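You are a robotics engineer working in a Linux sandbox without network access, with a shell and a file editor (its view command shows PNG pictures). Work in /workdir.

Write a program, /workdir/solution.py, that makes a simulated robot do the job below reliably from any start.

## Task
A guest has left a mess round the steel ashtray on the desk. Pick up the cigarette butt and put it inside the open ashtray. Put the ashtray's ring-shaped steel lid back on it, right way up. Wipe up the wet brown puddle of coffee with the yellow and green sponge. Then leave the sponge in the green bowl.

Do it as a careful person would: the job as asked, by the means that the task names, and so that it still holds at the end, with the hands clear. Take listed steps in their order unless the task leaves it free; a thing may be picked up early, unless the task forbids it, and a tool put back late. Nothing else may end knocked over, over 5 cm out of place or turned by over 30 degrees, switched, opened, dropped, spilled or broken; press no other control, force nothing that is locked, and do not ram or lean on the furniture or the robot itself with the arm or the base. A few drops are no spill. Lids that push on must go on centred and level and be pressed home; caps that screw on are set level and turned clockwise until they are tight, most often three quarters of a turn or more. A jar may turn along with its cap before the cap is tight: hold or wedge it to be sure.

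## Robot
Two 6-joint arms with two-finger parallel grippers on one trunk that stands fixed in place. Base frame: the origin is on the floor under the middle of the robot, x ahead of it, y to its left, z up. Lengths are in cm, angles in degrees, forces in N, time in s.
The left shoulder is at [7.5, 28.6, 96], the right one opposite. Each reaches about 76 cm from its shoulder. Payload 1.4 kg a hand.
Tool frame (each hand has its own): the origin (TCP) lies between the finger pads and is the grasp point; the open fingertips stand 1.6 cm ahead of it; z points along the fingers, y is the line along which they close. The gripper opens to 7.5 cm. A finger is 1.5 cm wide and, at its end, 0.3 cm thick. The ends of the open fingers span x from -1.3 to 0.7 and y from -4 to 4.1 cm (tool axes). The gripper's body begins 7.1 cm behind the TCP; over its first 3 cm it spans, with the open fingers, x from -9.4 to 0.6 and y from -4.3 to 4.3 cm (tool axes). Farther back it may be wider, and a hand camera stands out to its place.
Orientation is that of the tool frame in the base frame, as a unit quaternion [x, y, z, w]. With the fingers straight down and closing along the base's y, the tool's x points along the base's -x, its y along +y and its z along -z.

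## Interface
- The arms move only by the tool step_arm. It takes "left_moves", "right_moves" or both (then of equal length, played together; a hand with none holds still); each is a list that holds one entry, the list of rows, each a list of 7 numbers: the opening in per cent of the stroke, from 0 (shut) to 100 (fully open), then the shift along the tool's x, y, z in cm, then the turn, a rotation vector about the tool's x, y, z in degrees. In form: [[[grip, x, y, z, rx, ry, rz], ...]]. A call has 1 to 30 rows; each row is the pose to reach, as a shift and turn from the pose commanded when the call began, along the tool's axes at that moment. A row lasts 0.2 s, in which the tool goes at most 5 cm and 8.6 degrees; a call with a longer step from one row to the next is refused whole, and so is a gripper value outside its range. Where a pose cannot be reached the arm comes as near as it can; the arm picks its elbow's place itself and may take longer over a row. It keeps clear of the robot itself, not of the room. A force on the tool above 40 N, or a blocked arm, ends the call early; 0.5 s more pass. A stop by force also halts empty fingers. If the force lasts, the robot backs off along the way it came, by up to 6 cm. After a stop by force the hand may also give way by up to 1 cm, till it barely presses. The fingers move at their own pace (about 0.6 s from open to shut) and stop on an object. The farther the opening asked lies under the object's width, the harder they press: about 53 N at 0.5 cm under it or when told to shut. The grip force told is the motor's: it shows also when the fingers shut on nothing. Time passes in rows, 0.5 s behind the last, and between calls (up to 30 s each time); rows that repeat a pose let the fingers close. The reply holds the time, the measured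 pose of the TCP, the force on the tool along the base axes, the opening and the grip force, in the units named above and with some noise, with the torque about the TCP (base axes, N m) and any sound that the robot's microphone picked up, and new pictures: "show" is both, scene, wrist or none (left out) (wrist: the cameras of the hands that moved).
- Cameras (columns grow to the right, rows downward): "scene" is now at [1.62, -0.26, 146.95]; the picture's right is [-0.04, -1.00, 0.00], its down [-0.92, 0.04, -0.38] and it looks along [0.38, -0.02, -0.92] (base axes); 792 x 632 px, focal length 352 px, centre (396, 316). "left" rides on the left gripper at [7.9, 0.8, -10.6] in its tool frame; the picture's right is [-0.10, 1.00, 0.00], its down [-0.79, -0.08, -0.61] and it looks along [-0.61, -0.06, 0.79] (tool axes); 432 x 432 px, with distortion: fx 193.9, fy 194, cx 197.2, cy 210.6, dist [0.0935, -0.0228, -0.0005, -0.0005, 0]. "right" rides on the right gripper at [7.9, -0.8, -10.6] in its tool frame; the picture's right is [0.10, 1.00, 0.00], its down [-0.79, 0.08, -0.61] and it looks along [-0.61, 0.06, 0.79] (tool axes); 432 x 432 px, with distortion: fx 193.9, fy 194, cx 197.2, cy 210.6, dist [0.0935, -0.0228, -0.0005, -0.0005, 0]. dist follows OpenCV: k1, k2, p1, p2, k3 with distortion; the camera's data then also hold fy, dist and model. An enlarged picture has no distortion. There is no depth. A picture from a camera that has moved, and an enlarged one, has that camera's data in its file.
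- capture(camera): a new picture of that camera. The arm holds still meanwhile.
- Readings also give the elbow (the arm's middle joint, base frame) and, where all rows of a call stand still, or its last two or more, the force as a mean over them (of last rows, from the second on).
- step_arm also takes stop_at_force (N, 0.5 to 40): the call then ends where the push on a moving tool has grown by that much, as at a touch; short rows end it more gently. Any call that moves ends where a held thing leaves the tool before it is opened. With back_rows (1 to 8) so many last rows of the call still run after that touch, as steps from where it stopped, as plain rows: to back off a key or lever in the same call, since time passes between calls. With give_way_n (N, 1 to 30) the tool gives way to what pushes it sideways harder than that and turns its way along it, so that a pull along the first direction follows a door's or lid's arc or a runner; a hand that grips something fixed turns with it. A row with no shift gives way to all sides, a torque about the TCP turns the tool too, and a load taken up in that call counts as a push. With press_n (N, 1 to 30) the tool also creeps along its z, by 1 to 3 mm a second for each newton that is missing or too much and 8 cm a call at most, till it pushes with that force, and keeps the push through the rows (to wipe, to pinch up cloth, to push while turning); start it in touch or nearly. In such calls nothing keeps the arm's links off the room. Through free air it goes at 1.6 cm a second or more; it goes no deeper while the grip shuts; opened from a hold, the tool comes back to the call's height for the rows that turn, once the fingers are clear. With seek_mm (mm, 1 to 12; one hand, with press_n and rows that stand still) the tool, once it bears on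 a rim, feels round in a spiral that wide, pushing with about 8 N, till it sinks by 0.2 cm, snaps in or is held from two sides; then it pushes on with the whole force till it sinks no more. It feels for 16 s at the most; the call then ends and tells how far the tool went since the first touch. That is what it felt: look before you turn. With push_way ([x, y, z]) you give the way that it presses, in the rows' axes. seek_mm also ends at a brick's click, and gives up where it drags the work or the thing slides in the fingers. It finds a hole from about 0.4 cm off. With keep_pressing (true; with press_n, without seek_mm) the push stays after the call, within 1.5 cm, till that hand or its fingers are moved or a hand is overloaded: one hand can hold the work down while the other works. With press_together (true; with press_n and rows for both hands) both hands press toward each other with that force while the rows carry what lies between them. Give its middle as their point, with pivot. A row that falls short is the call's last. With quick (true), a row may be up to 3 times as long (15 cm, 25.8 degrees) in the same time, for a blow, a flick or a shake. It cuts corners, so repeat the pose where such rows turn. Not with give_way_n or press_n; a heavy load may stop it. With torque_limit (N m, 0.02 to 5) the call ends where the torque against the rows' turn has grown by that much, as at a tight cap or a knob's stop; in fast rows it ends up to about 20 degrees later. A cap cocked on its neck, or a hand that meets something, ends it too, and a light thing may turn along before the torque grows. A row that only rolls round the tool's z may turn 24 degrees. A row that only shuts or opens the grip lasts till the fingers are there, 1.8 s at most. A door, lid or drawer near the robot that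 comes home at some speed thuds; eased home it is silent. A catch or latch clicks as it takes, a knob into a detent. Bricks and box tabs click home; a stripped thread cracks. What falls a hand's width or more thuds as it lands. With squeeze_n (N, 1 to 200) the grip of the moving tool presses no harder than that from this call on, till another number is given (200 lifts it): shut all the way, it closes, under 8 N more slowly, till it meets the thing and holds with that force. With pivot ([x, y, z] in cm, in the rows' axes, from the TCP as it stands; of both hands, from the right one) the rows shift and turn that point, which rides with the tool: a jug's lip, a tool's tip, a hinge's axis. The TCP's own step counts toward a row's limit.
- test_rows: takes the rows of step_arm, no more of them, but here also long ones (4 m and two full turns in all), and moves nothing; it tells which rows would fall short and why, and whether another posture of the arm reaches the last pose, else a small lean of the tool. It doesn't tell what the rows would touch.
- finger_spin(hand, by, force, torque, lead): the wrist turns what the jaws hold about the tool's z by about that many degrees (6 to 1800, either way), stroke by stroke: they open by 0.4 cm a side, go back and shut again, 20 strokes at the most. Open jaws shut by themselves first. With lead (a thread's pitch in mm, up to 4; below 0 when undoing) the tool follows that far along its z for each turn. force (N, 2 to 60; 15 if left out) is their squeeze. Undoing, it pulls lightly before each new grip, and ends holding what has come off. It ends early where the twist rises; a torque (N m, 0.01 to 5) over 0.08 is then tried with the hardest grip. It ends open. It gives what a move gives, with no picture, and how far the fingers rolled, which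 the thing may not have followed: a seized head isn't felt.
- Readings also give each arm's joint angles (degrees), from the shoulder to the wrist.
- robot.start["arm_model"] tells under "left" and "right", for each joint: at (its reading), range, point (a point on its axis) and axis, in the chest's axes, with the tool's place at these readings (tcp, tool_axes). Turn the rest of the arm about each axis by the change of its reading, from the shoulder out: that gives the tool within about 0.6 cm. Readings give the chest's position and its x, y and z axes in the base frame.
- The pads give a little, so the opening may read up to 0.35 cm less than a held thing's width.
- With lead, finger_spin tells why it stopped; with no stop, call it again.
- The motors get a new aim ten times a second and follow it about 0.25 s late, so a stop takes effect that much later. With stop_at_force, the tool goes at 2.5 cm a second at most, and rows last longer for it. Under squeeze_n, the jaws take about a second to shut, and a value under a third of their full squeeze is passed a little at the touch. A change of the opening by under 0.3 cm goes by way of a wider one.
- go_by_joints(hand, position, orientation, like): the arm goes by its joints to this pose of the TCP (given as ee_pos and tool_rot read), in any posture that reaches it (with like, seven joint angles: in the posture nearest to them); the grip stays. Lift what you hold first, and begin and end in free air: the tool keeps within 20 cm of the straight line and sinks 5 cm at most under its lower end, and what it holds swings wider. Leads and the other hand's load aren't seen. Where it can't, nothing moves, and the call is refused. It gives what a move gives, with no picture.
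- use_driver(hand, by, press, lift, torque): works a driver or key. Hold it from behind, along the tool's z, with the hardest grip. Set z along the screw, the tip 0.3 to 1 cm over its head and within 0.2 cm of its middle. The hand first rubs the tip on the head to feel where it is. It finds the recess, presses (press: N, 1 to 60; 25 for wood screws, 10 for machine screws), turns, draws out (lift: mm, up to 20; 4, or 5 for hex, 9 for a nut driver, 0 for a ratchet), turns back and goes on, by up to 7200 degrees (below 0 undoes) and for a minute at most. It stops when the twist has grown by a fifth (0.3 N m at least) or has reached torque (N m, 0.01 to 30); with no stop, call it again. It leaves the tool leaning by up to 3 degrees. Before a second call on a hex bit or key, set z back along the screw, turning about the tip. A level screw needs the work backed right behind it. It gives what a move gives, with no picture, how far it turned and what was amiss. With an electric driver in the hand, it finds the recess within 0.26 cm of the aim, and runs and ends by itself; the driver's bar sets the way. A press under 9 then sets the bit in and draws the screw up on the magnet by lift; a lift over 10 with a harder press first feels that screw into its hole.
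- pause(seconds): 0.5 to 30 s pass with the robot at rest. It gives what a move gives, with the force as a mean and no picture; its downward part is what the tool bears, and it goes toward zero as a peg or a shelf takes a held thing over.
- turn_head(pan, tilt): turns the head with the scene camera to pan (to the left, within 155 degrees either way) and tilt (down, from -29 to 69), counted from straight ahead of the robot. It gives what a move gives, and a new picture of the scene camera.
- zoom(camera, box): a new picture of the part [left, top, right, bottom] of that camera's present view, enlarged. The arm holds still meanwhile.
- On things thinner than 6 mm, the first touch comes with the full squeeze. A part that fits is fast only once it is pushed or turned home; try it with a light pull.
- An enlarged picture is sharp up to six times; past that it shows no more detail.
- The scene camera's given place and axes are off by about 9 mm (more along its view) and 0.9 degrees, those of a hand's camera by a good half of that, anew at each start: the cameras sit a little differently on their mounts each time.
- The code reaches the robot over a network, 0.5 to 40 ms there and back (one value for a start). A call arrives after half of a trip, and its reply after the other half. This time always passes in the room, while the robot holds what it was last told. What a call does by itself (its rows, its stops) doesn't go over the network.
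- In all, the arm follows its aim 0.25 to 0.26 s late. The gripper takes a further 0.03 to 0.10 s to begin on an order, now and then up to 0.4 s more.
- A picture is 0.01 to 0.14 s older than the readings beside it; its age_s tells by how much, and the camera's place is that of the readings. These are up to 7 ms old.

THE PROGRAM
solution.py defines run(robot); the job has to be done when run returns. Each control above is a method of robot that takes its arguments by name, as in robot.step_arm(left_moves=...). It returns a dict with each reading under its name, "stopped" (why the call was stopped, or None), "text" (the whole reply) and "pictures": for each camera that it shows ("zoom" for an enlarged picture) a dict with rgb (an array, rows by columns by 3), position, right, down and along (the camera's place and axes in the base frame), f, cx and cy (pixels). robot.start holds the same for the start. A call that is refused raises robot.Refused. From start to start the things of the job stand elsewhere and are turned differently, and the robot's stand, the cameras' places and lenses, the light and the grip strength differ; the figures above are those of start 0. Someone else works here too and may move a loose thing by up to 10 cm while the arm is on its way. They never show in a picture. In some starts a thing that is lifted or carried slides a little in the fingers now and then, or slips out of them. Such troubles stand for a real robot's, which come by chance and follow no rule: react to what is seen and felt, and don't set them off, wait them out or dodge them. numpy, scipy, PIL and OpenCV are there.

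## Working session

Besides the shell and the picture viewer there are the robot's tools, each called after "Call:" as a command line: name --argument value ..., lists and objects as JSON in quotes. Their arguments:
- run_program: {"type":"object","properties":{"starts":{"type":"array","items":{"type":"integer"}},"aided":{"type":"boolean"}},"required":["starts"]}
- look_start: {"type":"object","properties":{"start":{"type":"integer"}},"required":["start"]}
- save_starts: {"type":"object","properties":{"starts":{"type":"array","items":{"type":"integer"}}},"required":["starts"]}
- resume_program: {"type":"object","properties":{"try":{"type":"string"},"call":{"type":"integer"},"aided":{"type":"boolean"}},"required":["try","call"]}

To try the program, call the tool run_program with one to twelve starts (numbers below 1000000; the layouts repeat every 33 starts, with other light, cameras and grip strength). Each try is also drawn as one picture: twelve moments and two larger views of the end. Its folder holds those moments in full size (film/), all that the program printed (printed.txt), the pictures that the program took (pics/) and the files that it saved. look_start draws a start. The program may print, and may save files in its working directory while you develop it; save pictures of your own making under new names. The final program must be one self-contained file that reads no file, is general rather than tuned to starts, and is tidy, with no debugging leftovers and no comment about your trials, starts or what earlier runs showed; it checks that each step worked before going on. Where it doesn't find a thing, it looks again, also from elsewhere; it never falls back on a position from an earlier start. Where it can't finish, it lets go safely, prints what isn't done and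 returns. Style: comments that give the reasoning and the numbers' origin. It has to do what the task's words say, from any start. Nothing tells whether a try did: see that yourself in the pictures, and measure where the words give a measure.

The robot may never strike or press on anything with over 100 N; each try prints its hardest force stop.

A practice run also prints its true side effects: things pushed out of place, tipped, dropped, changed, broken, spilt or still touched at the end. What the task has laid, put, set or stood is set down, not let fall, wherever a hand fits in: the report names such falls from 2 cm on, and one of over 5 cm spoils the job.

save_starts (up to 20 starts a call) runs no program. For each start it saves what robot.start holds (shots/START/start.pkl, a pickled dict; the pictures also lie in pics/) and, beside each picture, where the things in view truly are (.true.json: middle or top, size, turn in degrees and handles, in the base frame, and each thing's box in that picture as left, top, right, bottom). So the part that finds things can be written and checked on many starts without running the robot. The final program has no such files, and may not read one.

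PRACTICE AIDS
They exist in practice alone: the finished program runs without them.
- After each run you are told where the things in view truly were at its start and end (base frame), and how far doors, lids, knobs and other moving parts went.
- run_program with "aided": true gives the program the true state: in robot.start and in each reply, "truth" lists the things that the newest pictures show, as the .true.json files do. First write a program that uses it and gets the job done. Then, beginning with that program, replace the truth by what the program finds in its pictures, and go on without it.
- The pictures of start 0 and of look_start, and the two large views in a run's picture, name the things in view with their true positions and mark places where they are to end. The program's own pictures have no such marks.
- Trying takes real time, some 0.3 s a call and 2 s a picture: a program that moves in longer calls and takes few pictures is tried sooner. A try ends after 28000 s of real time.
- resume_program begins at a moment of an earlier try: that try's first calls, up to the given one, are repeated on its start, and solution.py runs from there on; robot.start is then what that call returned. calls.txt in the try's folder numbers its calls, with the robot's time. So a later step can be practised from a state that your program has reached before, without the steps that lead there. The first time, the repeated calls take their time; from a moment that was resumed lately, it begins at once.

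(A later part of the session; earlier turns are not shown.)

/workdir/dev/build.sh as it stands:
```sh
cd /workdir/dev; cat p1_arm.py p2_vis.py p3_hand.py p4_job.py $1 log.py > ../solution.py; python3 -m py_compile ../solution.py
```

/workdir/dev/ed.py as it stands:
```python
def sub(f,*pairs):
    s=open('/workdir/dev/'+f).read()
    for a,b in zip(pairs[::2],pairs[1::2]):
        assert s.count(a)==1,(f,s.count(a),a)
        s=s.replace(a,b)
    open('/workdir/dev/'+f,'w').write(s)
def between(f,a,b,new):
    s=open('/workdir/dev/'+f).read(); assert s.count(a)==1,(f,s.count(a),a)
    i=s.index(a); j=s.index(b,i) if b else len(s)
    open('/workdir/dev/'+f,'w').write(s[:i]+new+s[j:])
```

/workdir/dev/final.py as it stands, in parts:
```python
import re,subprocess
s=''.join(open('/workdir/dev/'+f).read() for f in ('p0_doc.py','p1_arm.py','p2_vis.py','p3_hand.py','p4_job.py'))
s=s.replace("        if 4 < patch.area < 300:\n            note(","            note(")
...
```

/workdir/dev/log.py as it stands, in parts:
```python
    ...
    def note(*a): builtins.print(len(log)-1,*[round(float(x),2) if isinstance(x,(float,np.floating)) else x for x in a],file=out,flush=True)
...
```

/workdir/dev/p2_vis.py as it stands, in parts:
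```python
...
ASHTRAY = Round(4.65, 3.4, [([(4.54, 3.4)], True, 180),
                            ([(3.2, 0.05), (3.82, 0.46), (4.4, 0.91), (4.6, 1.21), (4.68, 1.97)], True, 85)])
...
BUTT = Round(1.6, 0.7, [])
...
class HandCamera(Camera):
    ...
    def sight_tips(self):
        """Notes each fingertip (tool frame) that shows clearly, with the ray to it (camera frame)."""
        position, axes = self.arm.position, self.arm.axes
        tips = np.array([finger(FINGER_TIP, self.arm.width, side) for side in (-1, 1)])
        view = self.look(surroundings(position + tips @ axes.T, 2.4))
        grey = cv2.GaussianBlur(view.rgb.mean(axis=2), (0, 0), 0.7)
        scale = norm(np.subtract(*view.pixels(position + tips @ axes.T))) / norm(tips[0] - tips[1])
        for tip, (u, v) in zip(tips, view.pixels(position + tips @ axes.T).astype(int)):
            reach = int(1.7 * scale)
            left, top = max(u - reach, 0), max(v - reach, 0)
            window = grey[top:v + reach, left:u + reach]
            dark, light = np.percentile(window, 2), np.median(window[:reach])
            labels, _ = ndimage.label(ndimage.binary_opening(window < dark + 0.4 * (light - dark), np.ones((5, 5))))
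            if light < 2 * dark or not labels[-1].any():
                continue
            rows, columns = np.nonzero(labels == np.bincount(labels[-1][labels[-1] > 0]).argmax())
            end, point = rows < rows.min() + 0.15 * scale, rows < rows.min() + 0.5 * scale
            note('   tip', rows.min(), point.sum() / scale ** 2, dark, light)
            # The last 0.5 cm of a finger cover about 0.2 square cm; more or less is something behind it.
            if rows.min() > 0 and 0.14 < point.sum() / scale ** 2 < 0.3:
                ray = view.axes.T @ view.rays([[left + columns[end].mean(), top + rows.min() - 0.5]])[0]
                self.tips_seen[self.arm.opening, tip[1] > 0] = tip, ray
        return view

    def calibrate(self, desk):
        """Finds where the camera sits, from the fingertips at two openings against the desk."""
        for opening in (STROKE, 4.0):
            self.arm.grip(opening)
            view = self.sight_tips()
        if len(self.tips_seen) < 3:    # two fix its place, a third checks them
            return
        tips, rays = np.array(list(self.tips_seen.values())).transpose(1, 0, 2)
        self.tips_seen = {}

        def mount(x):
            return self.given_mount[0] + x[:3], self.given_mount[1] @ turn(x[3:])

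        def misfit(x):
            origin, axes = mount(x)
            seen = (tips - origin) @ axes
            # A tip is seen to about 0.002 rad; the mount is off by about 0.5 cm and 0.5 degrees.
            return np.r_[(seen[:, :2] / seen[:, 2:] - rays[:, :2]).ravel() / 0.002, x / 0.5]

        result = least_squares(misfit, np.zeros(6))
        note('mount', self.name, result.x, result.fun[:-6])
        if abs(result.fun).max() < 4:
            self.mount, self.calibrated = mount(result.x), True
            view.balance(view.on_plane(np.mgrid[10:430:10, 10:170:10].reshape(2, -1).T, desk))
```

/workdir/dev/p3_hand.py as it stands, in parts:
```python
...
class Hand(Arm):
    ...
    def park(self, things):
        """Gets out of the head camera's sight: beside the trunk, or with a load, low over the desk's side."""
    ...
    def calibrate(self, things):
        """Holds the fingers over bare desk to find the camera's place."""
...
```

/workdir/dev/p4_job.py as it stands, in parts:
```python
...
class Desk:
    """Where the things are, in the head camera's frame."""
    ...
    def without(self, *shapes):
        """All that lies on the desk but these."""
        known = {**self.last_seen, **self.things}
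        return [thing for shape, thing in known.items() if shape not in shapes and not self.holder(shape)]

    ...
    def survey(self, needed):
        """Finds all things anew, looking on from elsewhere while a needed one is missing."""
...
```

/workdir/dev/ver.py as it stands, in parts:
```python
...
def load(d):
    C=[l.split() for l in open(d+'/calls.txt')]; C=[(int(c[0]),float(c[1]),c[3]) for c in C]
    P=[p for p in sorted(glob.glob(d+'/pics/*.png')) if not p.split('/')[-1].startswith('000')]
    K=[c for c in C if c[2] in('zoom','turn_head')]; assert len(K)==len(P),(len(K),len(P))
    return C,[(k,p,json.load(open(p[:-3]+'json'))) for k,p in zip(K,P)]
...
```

View /workdir/dev/ver2.png

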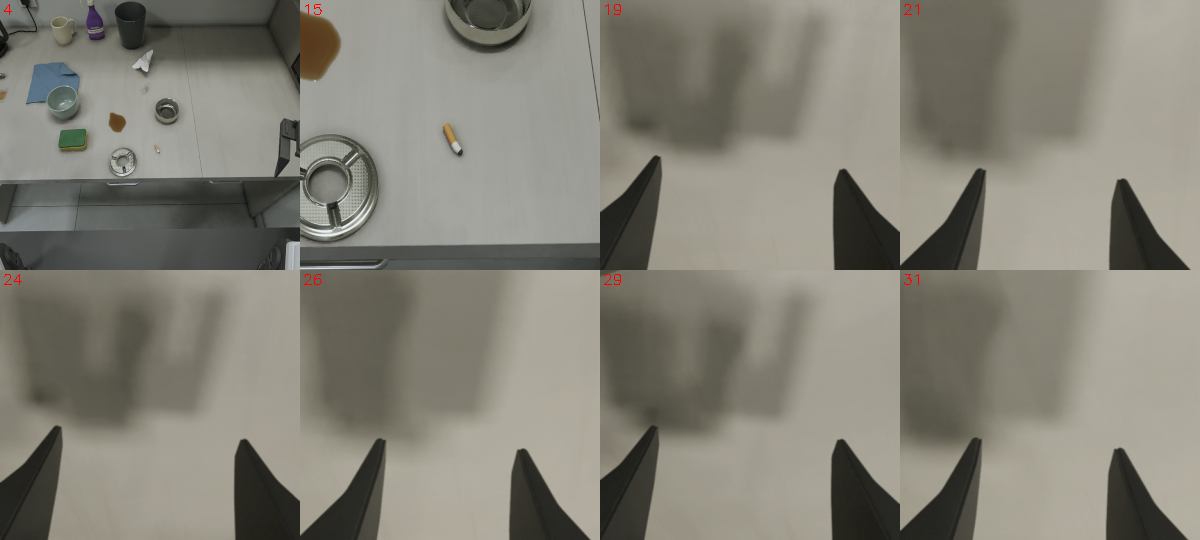

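```bash
cd /workdir/dev; cat > x_cal.py <<'E'


def run(robot):
    desk = Desk(robot)
    desk.survey((BUTT, ASHTRAY))
    for h in desk.hands[::-1]:
        try: h.calibrate(desk.without())
        except Trouble as t: note('TROUBLE', t)
        h.park(desk.without())
E
sh build.sh x_cal.py; cat tips.py | head -30; grep -h ' mount' ../runs/0[23]*/notes.txt | python3 -c "
import sys,re,numpy as np
X=[];R=[]
for l in sys.stdin:
    a,b=re.findall(r'\[(.*?)\]',l); X.append(list(map(float,a.split()))); R.append(max(abs(float(v)) for v in b.split()))
X=np.array(X); print(len(X),X.mean(0).round(2),X.std(0).round(2),abs(X).max(0),np.percentile(R,[50,90,99,100]))"; grep -h '  tip' ../runs/0[23]*/notes.txt | python3 -c "
import sys,numpy as np
A=np.array([list(map(float,l.split()[2:])) for l in sys.stdin]); print(len(A)); print(np.percentile(A,[0,1,5,50,95,99,100],axis=0).T.round(2)); print((A[:,1]<=.14).mean(),(A[:,1]>=.3).mean())"
```

```text
from v import *
out={'left':[],'right':[]}
for s in range(20):
    d=pickle.load(open(f'../shots/{s}/start.pkl','rb'))
    for h in out:
        p=d['pictures'][h]; R=Rot.from_quat(d[h+'_tool_rot']).as_matrix(); t=np.array(d[h+'_ee_pos'])
        C=R.T@np.c_[p['right'],p['down'],p['along']]; c=R.T@(p['position']-t)
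        g=cv2.resize(p['rgb'].mean(2),None,fx=4,fy=4,interpolation=cv2.INTER_LINEAR); row=[]
        for sg in (-1,1):
            q=C.T@(np.array([.3,sg*3.9,1.6])-c); u,v=(np.array([p['cx'],p['cy']])+p['f']*q[:2]/q[2])*4
            u,v=int(u),int(v); w=g[v-60:v+90,u-70:u+70]; lo=np.percentile(w,3); hi=np.median(w[:40])
            lab,n=ndi.label(w<lo+.4*(hi-lo)); k=np.bincount(lab[-1][lab[-1]>0]).argmax(); ys,xs=np.nonzero(lab==k); m=ys<ys.min()+6
            if ys.min()==0 or hi<50: row+=[np.nan]*2; continue
            uv=(np.array([xs[m].mean()+u-70,ys.min()+v-60])+.5)/4-.5
            n=cv2.undistortPoints(uv[None,None],np.array([[p['f'],0,p['cx']],[0,p['fy'],p['cy']],[0,0,1]]),p['dist'])[0,0]
            r=C@np.r_[n,1]; row+=list((c+r*(1.6-c[2])/r[2])[:2])
        out[h].append(row)
for h in out: a=np.array(out[h]); print(h,np.nanmean(a,0),np.nanstd(a,0),np.isnan(a).sum(0))
print(c,C)
from mont import mont
ims=[]
for s in (1,3,4,7,9,15):
    L=load(f'004_start{s}'); Z=[p for i,k,p in pics(L) if k=='zoom']; ims.append(bgr(Z[0]))
    im=cv2.GaussianBlur(Z[0]['rgb'].astype(np.float32),(0,0),.7); T={t['name']:t for n,a,r in L[:6] for t in r.get('truth',[])}
    g=np.mgrid[42:65:1.,-35:35:1.,75:76].reshape(3,-1).T; uv=proj(Z[0],g).astype(int); desk=np.median(im[uv[:,1],uv[:,0]],0)
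    o=[]
    for i,f in ((3,lambda l:(l[...,0]-l[...,1]>.25)&(l[...,0]>0)),(4,lambda l:l[...,1]-l[...,0]>.35),(4,lambda l:(l[...,1]-l[...,2]>.6)&(abs(l[...,0]-l[...,1]-.15)<.2)),(5,lambda l:(l[...,1]-l[...,0]>.12)&(l[...,2]-l[...,1]<.17)),(0,lambda l:(l[...,1]-l[...,0]>.2)&(l[...,2]-l[...,1]>.17)),(0,lambda l:(l[...,0]-l[...,1]>.3)&(l[...,1]-l[...,2]>.2)&(l[...,0]<0))):
        l=np.log((cv2.GaussianBlur(Z[i]['rgb'].astype(np.float32),(0,0),.7)+4)/(desk+4)); x=l[f(l)]; o.append(np.median(np.c_[x[:,0],x[:,0]-x[:,1],x[:,1]-x[:,2]],0))
    print(s,desk.round(),*o)
cv2.imwrite('a.png',mont(ims,3,440))
158 [-0.19  0.01  0.09 -0.03  0.02  0.03] [0.44 0.29 0.53 0.09 0.26 0.32] [1.43 0.91 1.34 0.25 3.14 2.78] [ 0.47   0.703  1.026 19.23 ]
652
[[0.0000e+00 2.6000e+01 3.6000e+01 6.4000e+01 9.7000e+01 1.1398e+02
  1.3200e+02]
 [1.1000e-01 1.8000e-01 1.9000e-01 2.4000e-01 2.9000e-01 5.6000e-01
  9.5000e-01]
 [7.0200e+00 9.3000e+00 1.1130e+01 1.5820e+01 2.1220e+01 2.5130e+01
  3.6150e+01]
 [2.9480e+01 4.9550e+01 7.0670e+01 1.1218e+02 1.4165e+02 1.5255e+02
  1.6470e+02]]
0.0015337423312883436 0.03987730061349693
```

Call:
run_program --starts '[58]' --aided true

```text
start 58: the program ran to its end; ended at 47 s after 48 calls; force stops 0; side effects: sponge was laid on the spill, not wiped over it; picture: runs/036_start58/film.png
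truly, at the start (base frame, cm): cigarette butt middle [43.2, -4.6, 75.4], turned -158.0 degrees; corner ashtray middle [57.7, -9.0, 76.7], turned -145.0 degrees; corner ashtray lid middle [38.7, 7.9, 75.7], turned -46.0 degrees; sponge middle [46.3, 26.5, 76.6]; slop bowl middle [59.9, 31.9, 78.5], turned 45.0 degrees; flask cap middle [8.7, -50.7, 92.6], turned 180.0 degrees; yellow flask middle [8.7, -50.7, 82.8], turned 180.0 degrees; crumpled tissue middle [6.4, -58.4, 73.9], its own corners [[4.7, -54.6, 76.3], [8.9, -54.4, 73.8], [9.9, -60.7, 75.7], [6.1, -61.8, 77.2]], 55% lying open; talc bottle middle [2.6, -60.9, 78.3], turned -130.0 degrees; middle desk drawer middle [53.0, 8.5, 63.8], slid to 0.0 (shut 0.0, open 29.0)
truly, at the end (base frame, cm): cigarette butt middle [43.2, -4.6, 75.4], turned -158.0 degrees; corner ashtray middle [57.7, -9.0, 76.7], turned -145.0 degrees; corner ashtray lid middle [38.7, 7.9, 75.7], turned -46.0 degrees; sponge middle [46.3, 26.5, 76.6]; slop bowl middle [59.9, 31.9, 78.5], turned 45.0 degrees; yellow flask middle [8.7, -50.7, 82.8], turned 180.0 degrees; talc bottle middle [2.6, -60.9, 78.3], turned -130.0 degrees; black flip-top case middle [1.2, -65.9, 75.7], turned 180.0 degrees
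truly, parts that move: middle desk drawer slides from 0 (shut) to 290 (open) mm: 0 at the start, 0 to 0 on the way, 0 at the end; right desk drawer slides from 0 (shut) to 290 (open) mm: 0 at the start, 0 to 0 on the way, 0 at the end; socket switch turns from -7 (shut) to 7 (open) degrees: -7 at the start, -7 to -7 on the way, -7 at the end; left desk drawer slides from 0 (shut) to 290 (open) mm: 0 at the start, 0 to 0 on the way, 0 at the end
```

```bash
cd /workdir/dev; grep -E '  tip|mount|TROUBLE' ../runs/036_start58/notes.txt | head -32
```

```text
19    tip 100 0.26 32.87 124.75
24    tip 100 0.26 34.78 125.58
29    tip 100 0.25 37.06 126.82
34    tip 100 0.25 47.42 141.24
39    tip 100 0.26 36.49 140.74
41 TROUBLE the right camera does not see its fingertips
45    tip 70 0.44 15.3 122.29
45    tip 72 0.24 19.07 112.39
47    tip 97 0.23 16.35 128.85
47    tip 98 0.19 19.38 118.85
47 mount left [ 0.4   0.37 -0.15  0.06  0.11 -0.2 ] [ 0.1  -0.39 -0.06  0.15  0.    0.21]
```

```bash
cd /workdir/dev; cat > calset.py <<'E'
import pickle,glob,numpy as np
S=[];seen=set()
for d in sorted(glob.glob('/workdir/runs/0[1-3]*'),reverse=True):
    s=d.split('start')[-1]
    if s in seen: continue
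    try: L=pickle.load(open(d+'/log.pkl','rb'))
    except: continue
    if 'arm_model' not in L[0][2] or len(L[0][2]['pictures'])<3: continue
    for h in ('left','right'):
        P=[]
        for i in range(1,len(L)-2):
            if L[i][0]=='zoom' and L[i][1]['camera']==h and L[i+2][0]=='zoom' and L[i+1][0]=='step_arm' and L[i-1][0]=='step_arm' and L[i-1][2][h+'_width']>7 and abs(L[i+1][2][h+'_width']-4)<.3 and len(L[i+1][1].get(h+'_moves',[[]])[0])==3:
                P.append([(L[j-1][2],L[j][2]['pictures']['zoom']) for j in (i,i+2)])
        if P: S.append((s,h,L[0][2],P[:5])); seen.add(s)
pickle.dump(S,open('calset.pkl','wb')); print(len(S))
E
python3 calset.py; cat > calb.py <<'E'
import pickle,sys,cv2,numpy as np
np.set_printoptions(precision=2,suppress=True,linewidth=200)
S=pickle.load(open('calset.pkl','rb'))
for s,h,st,P in S:
    for p in list(st['pictures'].values())+[q for pr in P for _,q in pr]:
        if 'png' in p: p['rgb']=cv2.imdecode(p.pop('png'),1)
def bench(dirn,err=None):
    g={};N=[]; g['note']=lambda *a:N.append(a)
    exec(open(dirn+'/p1_arm.py').read()+open(dirn+'/p2_vis.py').read(),g); out={}
    rnd=np.random.default_rng(0)
    for s,h,st,P in S:
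        class R: start=st
        arm=g['Arm'](R,h); cam=g['HandCamera'](R,arm); q=[x for pr in P for x in pr]; cur=[]; N.clear()
        if err: cam.given_mount=cam.mount=(cam.mount[0]+rnd.normal(size=3)*err,cam.mount[1])
        def grip(o): arm.opening=o; arm.reading,p=q.pop(0); cur[:]=[p]
        arm.grip=grip; cam.enlarge=lambda *a:cur[0]
        for k in range(len(P)):
            cam.calibrate(75)
            if cam.calibrated: break
        out[s,h]=(cam.calibrated,k,cam.mount[0],cam.mount[0]-cam.given_mount[0],[round(float(a[2]),2) for a in N if a[0]=='   tip'])
    return out
A,B=bench('old5'),bench('.')
D=np.array([B[k][2]-A[k][2] for k in A if A[k][0] and B[k][0]]); print('ok',sum(v[0] for v in A.values()),sum(v[0] for v in B.values()),len(A),'diff',D.mean(0),D.std(0),abs(D).max(0))
for k in A:
    if not B[k][0] or B[k][1] or not A[k][0] or max(B[k][4])>.3 or len(B[k][4])<4: print(k,A[k][:2],B[k][:2],B[k][3],B[k][4][:8])
print(np.percentile([x for v in B.values() for x in v[4]],[0,1,5,50,95]))
for e in (.5,.8):
    for n in ('old5','.'):
        C=bench(n,e); D=np.array([C[k][2]-B[k][2] for k in A if C[k][0] and B[k][0]]); print(e,n,sum(v[0] for v in C.values()),abs(D).max(0),[(k,C[k][3],C[k][4][:4]) for k in C if not C[k][0]][:4] if n=='.' else '')
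E
python3 - <<'E'
from ed import sub
sub('p2_vis.py','''            reach = int(1.7 * scale)
            left, top = max(u - reach, 0), max(v - reach, 0)
            window = grey[top:v + reach, left:u + reach]
            dark, light = np.percentile(window, 2), np.median(window[:reach])
''','''            reach = int(2.2 * scale)    # over four times the mount's usual error; the finger comes from below
            left, top = max(u - reach, 0), max(v - reach, 0)
            window = grey[top:v + reach * 3 // 2, left:u + reach]
            dark, light = np.percentile(window, 1), np.median(window[:reach])
''','''        if abs(result.fun).max() < 4:''','''        if abs(result.fun).max() < 5:''')
E
python3 calb.py
```

```text
169
ok 168 164 169 diff [0. 0. 0.] [0.   0.   0.01] [0.01 0.01 0.03]
('58', 'left') (True, 0) (True, 0) [ 0.4   0.37 -0.14] [0.64, 0.23, 0.23, 0.19]
('58', 'right') (False, 4) (True, 0) [ 0.98 -0.14  0.55] [0.19, 0.26, 0.17, 0.21]
('138', 'left') (True, 1) (True, 1) [ 0.31 -0.13 -1.  ] [0.39, 0.37, 0.21, 0.21, 0.24, 0.25, 0.21, 0.21]
('112', 'left') (True, 0) (False, 0) [0. 0. 0.] [0.53, 0.24, 0.36, 0.2]
('107', 'left') (True, 0) (True, 0) [-0.46 -0.21  0.39] [0.67, 0.27, 0.24, 0.22]
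('103', 'left') (True, 0) (True, 0) [-0.04 -0.16  0.54] [0.45, 0.18, 0.24, 0.2]
('101', 'right') (True, 0) (True, 0) [-0.07  0.47 -0.6 ] [0.26, 0.62, 0.21, 0.21]
('79', 'left') (True, 2) (True, 0) [-0.12  0.26  0.09] [0.41, 0.25, 0.29, 0.21]
('74', 'left') (True, 0) (False, 0) [0. 0. 0.] [0.75, 0.25, 0.46, 0.21]
('70', 'left') (True, 0) (True, 0) [-0.12  0.01  0.7 ] [0.37, 0.19, 0.23, 0.19]
('48', 'right') (True, 1) (True, 1) [-0.28  0.12  0.33] [0.26, 1.05, 0.22, 0.42, 0.26, 0.26, 0.22, 0.23]
('46', 'left') (True, 0) (False, 0) [0. 0. 0.] [0.71, 0.25, 0.29, 0.2]
('41', 'left') (True, 0) (False, 0) [0. 0. 0.] [0.65, 0.29, 0.31, 0.23]
('39', 'left') (True, 0) (True, 0) [-0.8   0.47  0.85] [0.32, 0.25, 0.26, 0.22]
('35', 'right') (True, 0) (True, 0) [-0.04  0.09  0.12] [0.26, 0.47, 0.2, 0.22]
('33', 'left') (True, 0) (True, 0) [ 0.22 -0.1   0.23] [0.4, 0.25, 0.22, 0.2]
('13', 'left') (True, 0) (False, 0) [0. 0. 0.] [0.47, 0.25, 0.29, 0.21]
('8', 'left') (True, 0) (True, 0) [ 0.   -0.53  0.18] [0.93, 0.29, 0.21, 0.21]
('2', 'right') (True, 0) (True, 0) [-0.19  0.14  0.84] [0.27, 0.39, 0.2, 0.23]
('6', 'left') (True, 1) (True, 1) [-0.21  0.31  0.57] [0.34, 0.29, 0.24, 0.21, 0.28, 0.25, 0.25, 0.21]
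[0.17 0.18 0.19 0.24 0.29]
0.5 old5 158 [0.08 0.09 0.12] 
0.5 . 164 [0.07 0.1  0.06] [(('112', 'left'), array([0., 0., 0.]), [0.45, 0.25, 0.33, 0.21]), (('74', 'left'), array([0., 0., 0.]), [0.7, 0.25, 0.42, 0.2]), (('46', 'left'), array([0., 0., 0.]), [0.76, 0.25, 0.25, 0.19]), (('13', 'left'), array([0., 0., 0.]), [0.54, 0.24, 0.27, 0.19])]
0.8 old5 127 [0.14 0.19 0.59] 
0.8 . 158 [0.12 0.11 0.1 ] [(('74', 'left'), array([0., 0., 0.]), [0.67, 0.25, 0.42, 0.21]), (('50', 'left'), array([0., 0., 0.]), [0.16, 0.19, 0.12]), (('75', 'right'), array([0., 0., 0.]), [0.18, 0.1, 0.13, 0.08]), (('71', 'right'), array([0., 0., 0.]), [0.17, 0.14, 0.13, 0.13])]
```

```bash
cd /workdir/dev; ls; wc -l p*.py; cat calb.py; cat ver.py
```

```text
a.png
b.png
b1.pkl
b10.py
b11.py
b12.py
b13.py
b14.pkl
b14.py
b15.pkl
b15.py
b16.py
b17.py
b18.py
b2.pkl
b4.py
b5.py
b6.py
b7.py
b8.py
b9.py
base.py
bench.py
bench2.py
bench3.py
build.sh
calb.py
calset.pkl
calset.py
e1.py
e2.py
e3.py
e4.py
e5.py
e6.py
ed.py
films.py
final.py
final_v1.py
final_v2.py
fit0.py
fit1.py
g.sh
hov.py
ik.py
kin0.py
lay.py
lib.py
lids.py
log.py
m0.png
m12.png
m18.png
m6.png
mk_flip.py
mk_res.py
mont.py
moves.py
offs.py
old1
old2
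old3
old4
old5
p0_doc.py
p1_arm.py
p2_vis.py
p3_hand.py
p4_job.py
prof.py
res.py
slips.py
slips2.py
summ.py
t1.py
t2.py
t3.py
t4.py
t5.py
tips.py
tr.py
v.py
ver.png
ver.py
ver2.png
ver2.py
ver3.png
x_cal.py
x_fault.py
x_flip.py
x_grip.py
x_hide.py
x_lid.py
x_res.py
x_up.py
zs.py
    9 p0_doc.py
  235 p1_arm.py
  485 p2_vis.py
  189 p3_hand.py
  624 p4_job.py
   39 prof.py
 1581 total
import pickle,sys,cv2,numpy as np
np.set_printoptions(precision=2,suppress=True,linewidth=200)
S=pickle.load(open('calset.pkl','rb'))
for s,h,st,P in S:
    for p in list(st['pictures'].values())+[q for pr in P for _,q in pr]:
        if 'png' in p: p['rgb']=cv2.imdecode(p.pop('png'),1)
def bench(dirn,err=None):
    g={};N=[]; g['note']=lambda *a:N.append(a)
    exec(open(dirn+'/p1_arm.py').read()+open(dirn+'/p2_vis.py').read(),g); out={}
    rnd=np.random.default_rng(0)
    for s,h,st,P in S:
        class R: start=st
        arm=g['Arm'](R,h); cam=g['HandCamera'](R,arm); q=[x for pr in P for x in pr]; cur=[]; N.clear()
        if err: cam.given_mount=cam.mount=(cam.mount[0]+rnd.normal(size=3)*err,cam.mount[1])
        def grip(o): arm.opening=o; arm.reading,p=q.pop(0); cur[:]=[p]
        arm.grip=grip; cam.enlarge=lambda *a:cur[0]
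        for k in range(len(P)):
            cam.calibrate(75)
            if cam.calibrated: break
        out[s,h]=(cam.calibrated,k,cam.mount[0],cam.mount[0]-cam.given_mount[0],[round(float(a[2]),2) for a in N if a[0]=='   tip'])
    return out
A,B=bench('old5'),bench('.')
D=np.array([B[k][2]-A[k][2] for k in A if A[k][0] and B[k][0]]); print('ok',sum(v[0] for v in A.values()),sum(v[0] for v in B.values()),len(A),'diff',D.mean(0),D.std(0),abs(D).max(0))
for k in A:
    if not B[k][0] or B[k][1] or not A[k][0] or max(B[k][4])>.3 or len(B[k][4])<4: print(k,A[k][:2],B[k][:2],B[k][3],B[k][4][:8])
print(np.percentile([x for v in B.values() for x in v[4]],[0,1,5,50,95]))
for e in (.5,.8):
    for n in ('old5','.'):
        C=bench(n,e); D=np.array([C[k][2]-B[k][2] for k in A if C[k][0] and B[k][0]]); print(e,n,sum(v[0] for v in C.values()),abs(D).max(0),[(k,C[k][3],C[k][4][:4]) for k in C if not C[k][0]][:4] if n=='.' else '')
import sys,glob,json,cv2,numpy as np
def load(d):
    C=[l.split() for l in open(d+'/calls.txt')]; C=[(int(c[0]),float(c[1]),c[3]) for c in C]
    P=[p for p in sorted(glob.glob(d+'/pics/*.png')) if not p.split('/')[-1].startswith('000')]
    K=[c for c in C if c[2] in('zoom','turn_head')]; assert len(K)==len(P),(len(K),len(P))
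    return C,[(k,p,json.load(open(p[:-3]+'json'))) for k,p in zip(K,P)]
def tile(p,t,w=200,h=160):
    im=cv2.resize(cv2.imread(p),(w,h),interpolation=cv2.INTER_AREA); im=(255*(im/255)**.7).astype('uint8')
    cv2.putText(im,t,(2,14),0,.5,(0,0,255),1); return im
if __name__=='__main__':
    rows=[]
    for d in sorted(glob.glob('/workdir/runs/%s_*'%sys.argv[1]),key=lambda d:int(d.split('start')[1])):
        C,Z=load(d); s=d.split('start')[1]
        heads=[i for i,z in enumerate(Z) if z[0][2]=='turn_head']
        wipe=[z for z in Z[:heads[-1]] if z[2]['position'][2]>130 and z[0][2]=='zoom' and C[z[0][0]-2][2]=='step_arm' and C[z[0][0]][2]!='zoom'][-1]
        print(s,'surveys',len(heads),'pauses',[(c[0],c[1]) for c in C if c[2]=='pause'])
        rows.append(np.hstack([tile(wipe[1],s),tile(Z[-2][1],''),tile(Z[heads[-1]+2][1],'')]))
    if len(rows)%2: rows.append(rows[0]*0)
    cv2.imwrite('ver.png',np.vstack([np.hstack(rows[i:i+2]) for i in range(0,len(rows),2)]))
```

```bash
cd /workdir/dev; cat p0_doc.py; cat p1*.py
```

```text
"""Tidies a desk: the butt into the ashtray, the lid on, the coffee wiped up, the sponge into the bowl.

The head's camera finds the things by their outlines and colours. The arms' readings are off by
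millimetres and degrees, so each hand measures a thing again with its own camera, which it has
calibrated on its fingertips, and feels for the last centimetre. After each step the desk is looked
at anew and the step is repeated until it shows as done, which also covers slips and moved things.

Lengths are in cm, angles in degrees, forces in N.
"""
from contextlib import suppress
from itertools import groupby, product

import cv2
import numpy as np
from scipy import ndimage
from scipy.optimize import least_squares
from scipy.spatial.transform import Rotation

UP = np.array([0.0, 0.0, 1.0])


class Trouble(Exception):
    """A step did not work; the hand withdraws and the desk is looked at anew."""


class OutOfReach(Trouble):
    """The hand cannot get there, at least not with its present grasp."""


def turn(vector):
    """Rotation matrix of a rotation vector in degrees."""
    return Rotation.from_rotvec(vector, degrees=True).as_matrix()


def turn_of(matrix):
    return Rotation.from_matrix(matrix).as_rotvec(degrees=True)


def heading(yaw):
    return turn(yaw * UP)[:, 0]


def yaw_of(vector):
    return np.degrees(np.arctan2(vector[1], vector[0]))


def wrap(angle, period=360.0):
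    return (angle + period / 2) % period - period / 2


def norm(vector):
    return np.linalg.norm(vector, axis=-1)


def at_height(point, z):
    return np.array([point[0], point[1], z])


def tool_axes(yaw, lean):
    """Fingers down, then leaned to point towards yaw; they close along a level line."""
    return turn(yaw * UP) @ turn([0, -lean, 0]) @ np.diag([-1.0, 1.0, -1.0])


def levelling(normal):
    """The least rotation that makes this direction point up."""
    axis = np.cross(normal, UP)
    return turn(axis / max(norm(axis), 1e-9) * np.degrees(np.arctan2(norm(axis), normal[2])))


# ---------------------------------------------------------------- the arms

STROKE = 7.5    # the gripper's full opening
# Link lengths, read from robot.start["arm_model"] with the joints set square.
SHOULDER_OUT, UPPER_ARM, FOREARM, FOREARM_KINK = 2.0, 26.4, 25.224, 13.76
WRIST_LINK, HAND_LENGTH, HAND_OFFSET = 7.4, 16.63, 4.4
# Joint friction leaves each joint behind its command by at least about this (degrees).
JOINT_LAG = np.array([0.1, 0.5, 0.45, 0.35, 0.2, 0.15])
# Joint errors under these move the fingers by less than 0.5 mm and are left alone.
JOINT_SLACK = np.array([0.04, 0.06, 0.08, 0.12, 0.15, 0.4])


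class Arm:
    """One arm. Poses are (TCP, axes), with the axes corrected by the sag that the camera saw."""

    def __init__(self, robot, name):
        self.robot, self.name = robot, name
        self.side = 1 if name == "left" else -1
        model = robot.start["arm_model"][name]
        self.base = at_height(model["point"][0], 0) + np.round(robot.start["chest position"], 1)
        self.reading = robot.start
        self.command = self.read_pose()
        self.opening = STROKE
        self.sag = np.eye(3)

    def read_pose(self):
        return (np.array(self.reading[self.name + "_ee_pos"]),
                Rotation.from_quat(self.reading[self.name + "_tool_rot"]).as_matrix())

    @property
    def position(self):
        return self.read_pose()[0]

    @property
    def axes(self):
        position, axes = self.read_pose()
        return self.sag_at(position) @ axes

    @property
    def width(self):
        return self.reading[self.name + "_width"]

    @property
    def has_hold(self):
        return self.width > 0.3 and self.reading[self.name + "_finger_force"] > 1.5

    @property
    def force(self):
        return np.array(self.reading.get(self.name + "_mean force") or self.reading[self.name + "_force"])

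    def azimuth(self, point):
        return yaw_of(point - self.base)

    def sag_at(self, point):
        """The sag comes from the joints, so it swings round with the arm's plane."""
        swing = turn(self.azimuth(point) * UP)
        return swing @ self.sag @ swing.T

    def joints(self, position, axes):
        """Inverse kinematics: swing, shoulder, elbow, wrist pitch, wrist yaw, roll (degrees)."""
        wrist = position - axes @ [HAND_OFFSET, 0, HAND_LENGTH] - self.base
        swing = yaw_of(wrist)
        x, _, z = (turn(-swing * UP) @ axes).T
        lean = np.arctan2(z[0], -z[2])
        out = norm(wrist[:2]) - WRIST_LINK * np.sin(lean) - SHOULDER_OUT
        up = wrist[2] + WRIST_LINK * np.cos(lean)
        cosine = (out ** 2 + up ** 2 - UPPER_ARM ** 2 - FOREARM ** 2) / (2 * UPPER_ARM * FOREARM)
        bend = np.arccos(np.clip(cosine, -1, 0.93))    # a straighter arm misreads its forces, so it falls short instead
        shoulder = np.arctan2(out, up) - np.arctan2(FOREARM * np.sin(bend), UPPER_ARM + FOREARM * np.cos(bend))
        unrolled = np.array([-np.cos(lean), 0, -np.sin(lean)])
        roll = np.arctan2(np.cross(unrolled, x) @ z, unrolled @ x)
        shoulder, bend, lean, sideways, roll = np.degrees([shoulder, bend, lean, np.arcsin(z[1]), roll])
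        elbow = bend + FOREARM_KINK
        return np.array([swing, shoulder, elbow, 180 - shoulder - elbow - lean, sideways, roll])

    def pose_of(self, joints):
        """Forward kinematics, the inverse of joints()."""
        swing, shoulder, elbow, pitch, sideways, roll = joints
        plane = turn(swing * UP)
        link = tool_axes(swing, 180 - shoulder - elbow - pitch)
        axes = link @ turn([-sideways, 0, 0]) @ turn(roll * UP)
        reach = (UPPER_ARM * turn([0, shoulder, 0]) @ UP
                 + FOREARM * turn([0, shoulder + elbow - FOREARM_KINK, 0]) @ UP + [SHOULDER_OUT, 0, 0])
        return self.base + plane @ reach + WRIST_LINK * link[:, 2] + axes @ [HAND_OFFSET, 0, HAND_LENGTH], axes

    def joints_for(self, position, axes):
        return self.joints(position, self.sag_at(position).T @ axes)

    def strain(self, position, axes):
        """0 for an easy pose, about 1 for an awkward one, infinite beyond the joints' ranges.

        With the elbow under 55 degrees the hand sways by up to 3 cm, so that counts long before its stop.
        """
        _, _, elbow, pitch, sideways, roll = self.joints_for(position, axes)
        if not 39 < elbow < 160 or abs(pitch) > 84 or abs(sideways) > 60 or abs(roll) > 112:
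            return np.inf
        return (max(0, 66 - elbow) / 11) ** 2 + (max(0, abs(roll) - 90) / 15) ** 2 + (max(0, abs(pitch) - 72) / 8) ** 2

    def play(self, path, rest=2, **options):
        """Sends joint commands as rows, and keeps track of the pose that the rows count from."""
        poses, before = [], self.joints(*self.command)
        for joints in path:
            (p, a), (q, b) = self.pose_of(before), self.pose_of(joints)
            count = int(max(norm(q - p) / 4.2, norm(turn_of(a.T @ b)) / 7.5)) + 1    # a row's limits
            poses += [self.pose_of(before + (joints - before) * (i + 1) / count) for i in range(count)]
            before = joints
        poses += (poses[-1:] or [self.command]) * rest
        grip = np.clip(100 * self.opening / STROKE, 0, 100)
        while poses:
            origin, frame = self.command
            part, poses = poses[:30], poses[30:]
            rows = [np.r_[grip, frame.T @ (p - origin), turn_of(frame.T @ a)].tolist() for p, a in part]
            self.reading = self.robot.step_arm(**{self.name + "_moves": [rows]}, **options)
            self.command, why = part[-1], self.reading["stopped"] or ""
            if why or "out of reach" in self.reading["text"]:
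                note('STOP', self.reading['text'].splitlines()[-1][:90], self.width, self.reading[self.name + "_finger_force"], self.force)
                self.command = self.read_pose()
                if not ("left the tool" in why and self.opening > 0 and self.has_hold):
                    raise Trouble(why or f"the {self.name} arm fell short")
                # A soft thing that gives way is taken for lost; the rest of the path is still good.
                poses = part[np.argmin([norm(p - self.position) for p, _ in part]) + 1:] + poses

    def grip(self, opening, squeeze=None):
        self.opening = opening
        self.play([], rest=3 if squeeze is None else 8, **({} if squeeze is None else {"squeeze_n": squeeze}))

    def line(self, start, here, position, axes, pace):
        """Joint commands along a straight line, eased at its ends, each joint led by its lag."""
        there = self.joints_for(position, axes)
        frames = [self.pose_of(here + (there - here) * s)[1] for s in np.linspace(0, 1, 9)]
        angle = 8 * max(norm(turn_of(a.T @ b)) for a, b in zip(frames, frames[1:]))
        count = int(1.3 * max(norm(position - start) / pace, angle / 6.5)) + 1
        even = np.arange(1, count + 1) / count
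        path, before = [], here
        for s in even - 0.3 * np.sin(2 * np.pi * even) / (2 * np.pi):
            joints = self.joints(start + (position - start) * s, self.pose_of(here + (there - here) * s)[1])
            path.append(joints + np.clip(count * (joints - before), -JOINT_LAG, JOINT_LAG))
            before = joints
        return path

    def move(self, position, axes=None, pace=3.0):
        """Goes straight there, at most pace cm a row."""
        axes = self.axes if axes is None else axes
        self.play(self.line(self.position, self.joints(*self.read_pose()), position, axes, pace))

    def settle(self, position, axes, within=0.15):
        """Small corrections: each joint that is off gets the lead that it needs to break loose."""
        goal = self.joints_for(position, axes)
        for _ in range(8):
            if norm((position - self.position) * [1, 1, 0.5]) < within and norm(turn_of(axes @ self.axes.T)) < 1.2:
                break
            here, command = self.joints(*self.read_pose()), self.joints(*self.command)
            way = np.sign(goal - here)
            led = goal + way * np.maximum(way * (command - here), 0.7 * JOINT_LAG)
            self.play([np.where(abs(goal - here) > JOINT_SLACK, led, command)])

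    def lower(self, position, axes, force=4.2, step=0.3):
        """Sinks in small steps over this place, down to its height at most; True if it met something.

        Sinking freely, friction reads as up to 3.5 N upward, and a joint may stick for a step or
        two. So a touch is a greater force together with a stall.
        """
        aim = self.position[2]
        heights = [aim]
        downward = self.joints_for(position, axes) - self.joints_for(position + 3 * UP, axes)
        lead = np.clip(downward, -JOINT_LAG, JOINT_LAG)
        while heights[-1] > position[2] and aim > position[2] - 3:
            aim -= step
            self.play([self.joints_for(at_height(position, aim), axes) + lead])
            heights.append(self.position[2])
            note('   lower', aim, self.position - at_height(position, 0), self.force)
            stalled = len(heights) > 2 and heights[-3] - heights[-1] < 0.75 * step
            if self.force[2] > (force if stalled else force + 4):
                return True
        return heights[-1] > position[2]
```

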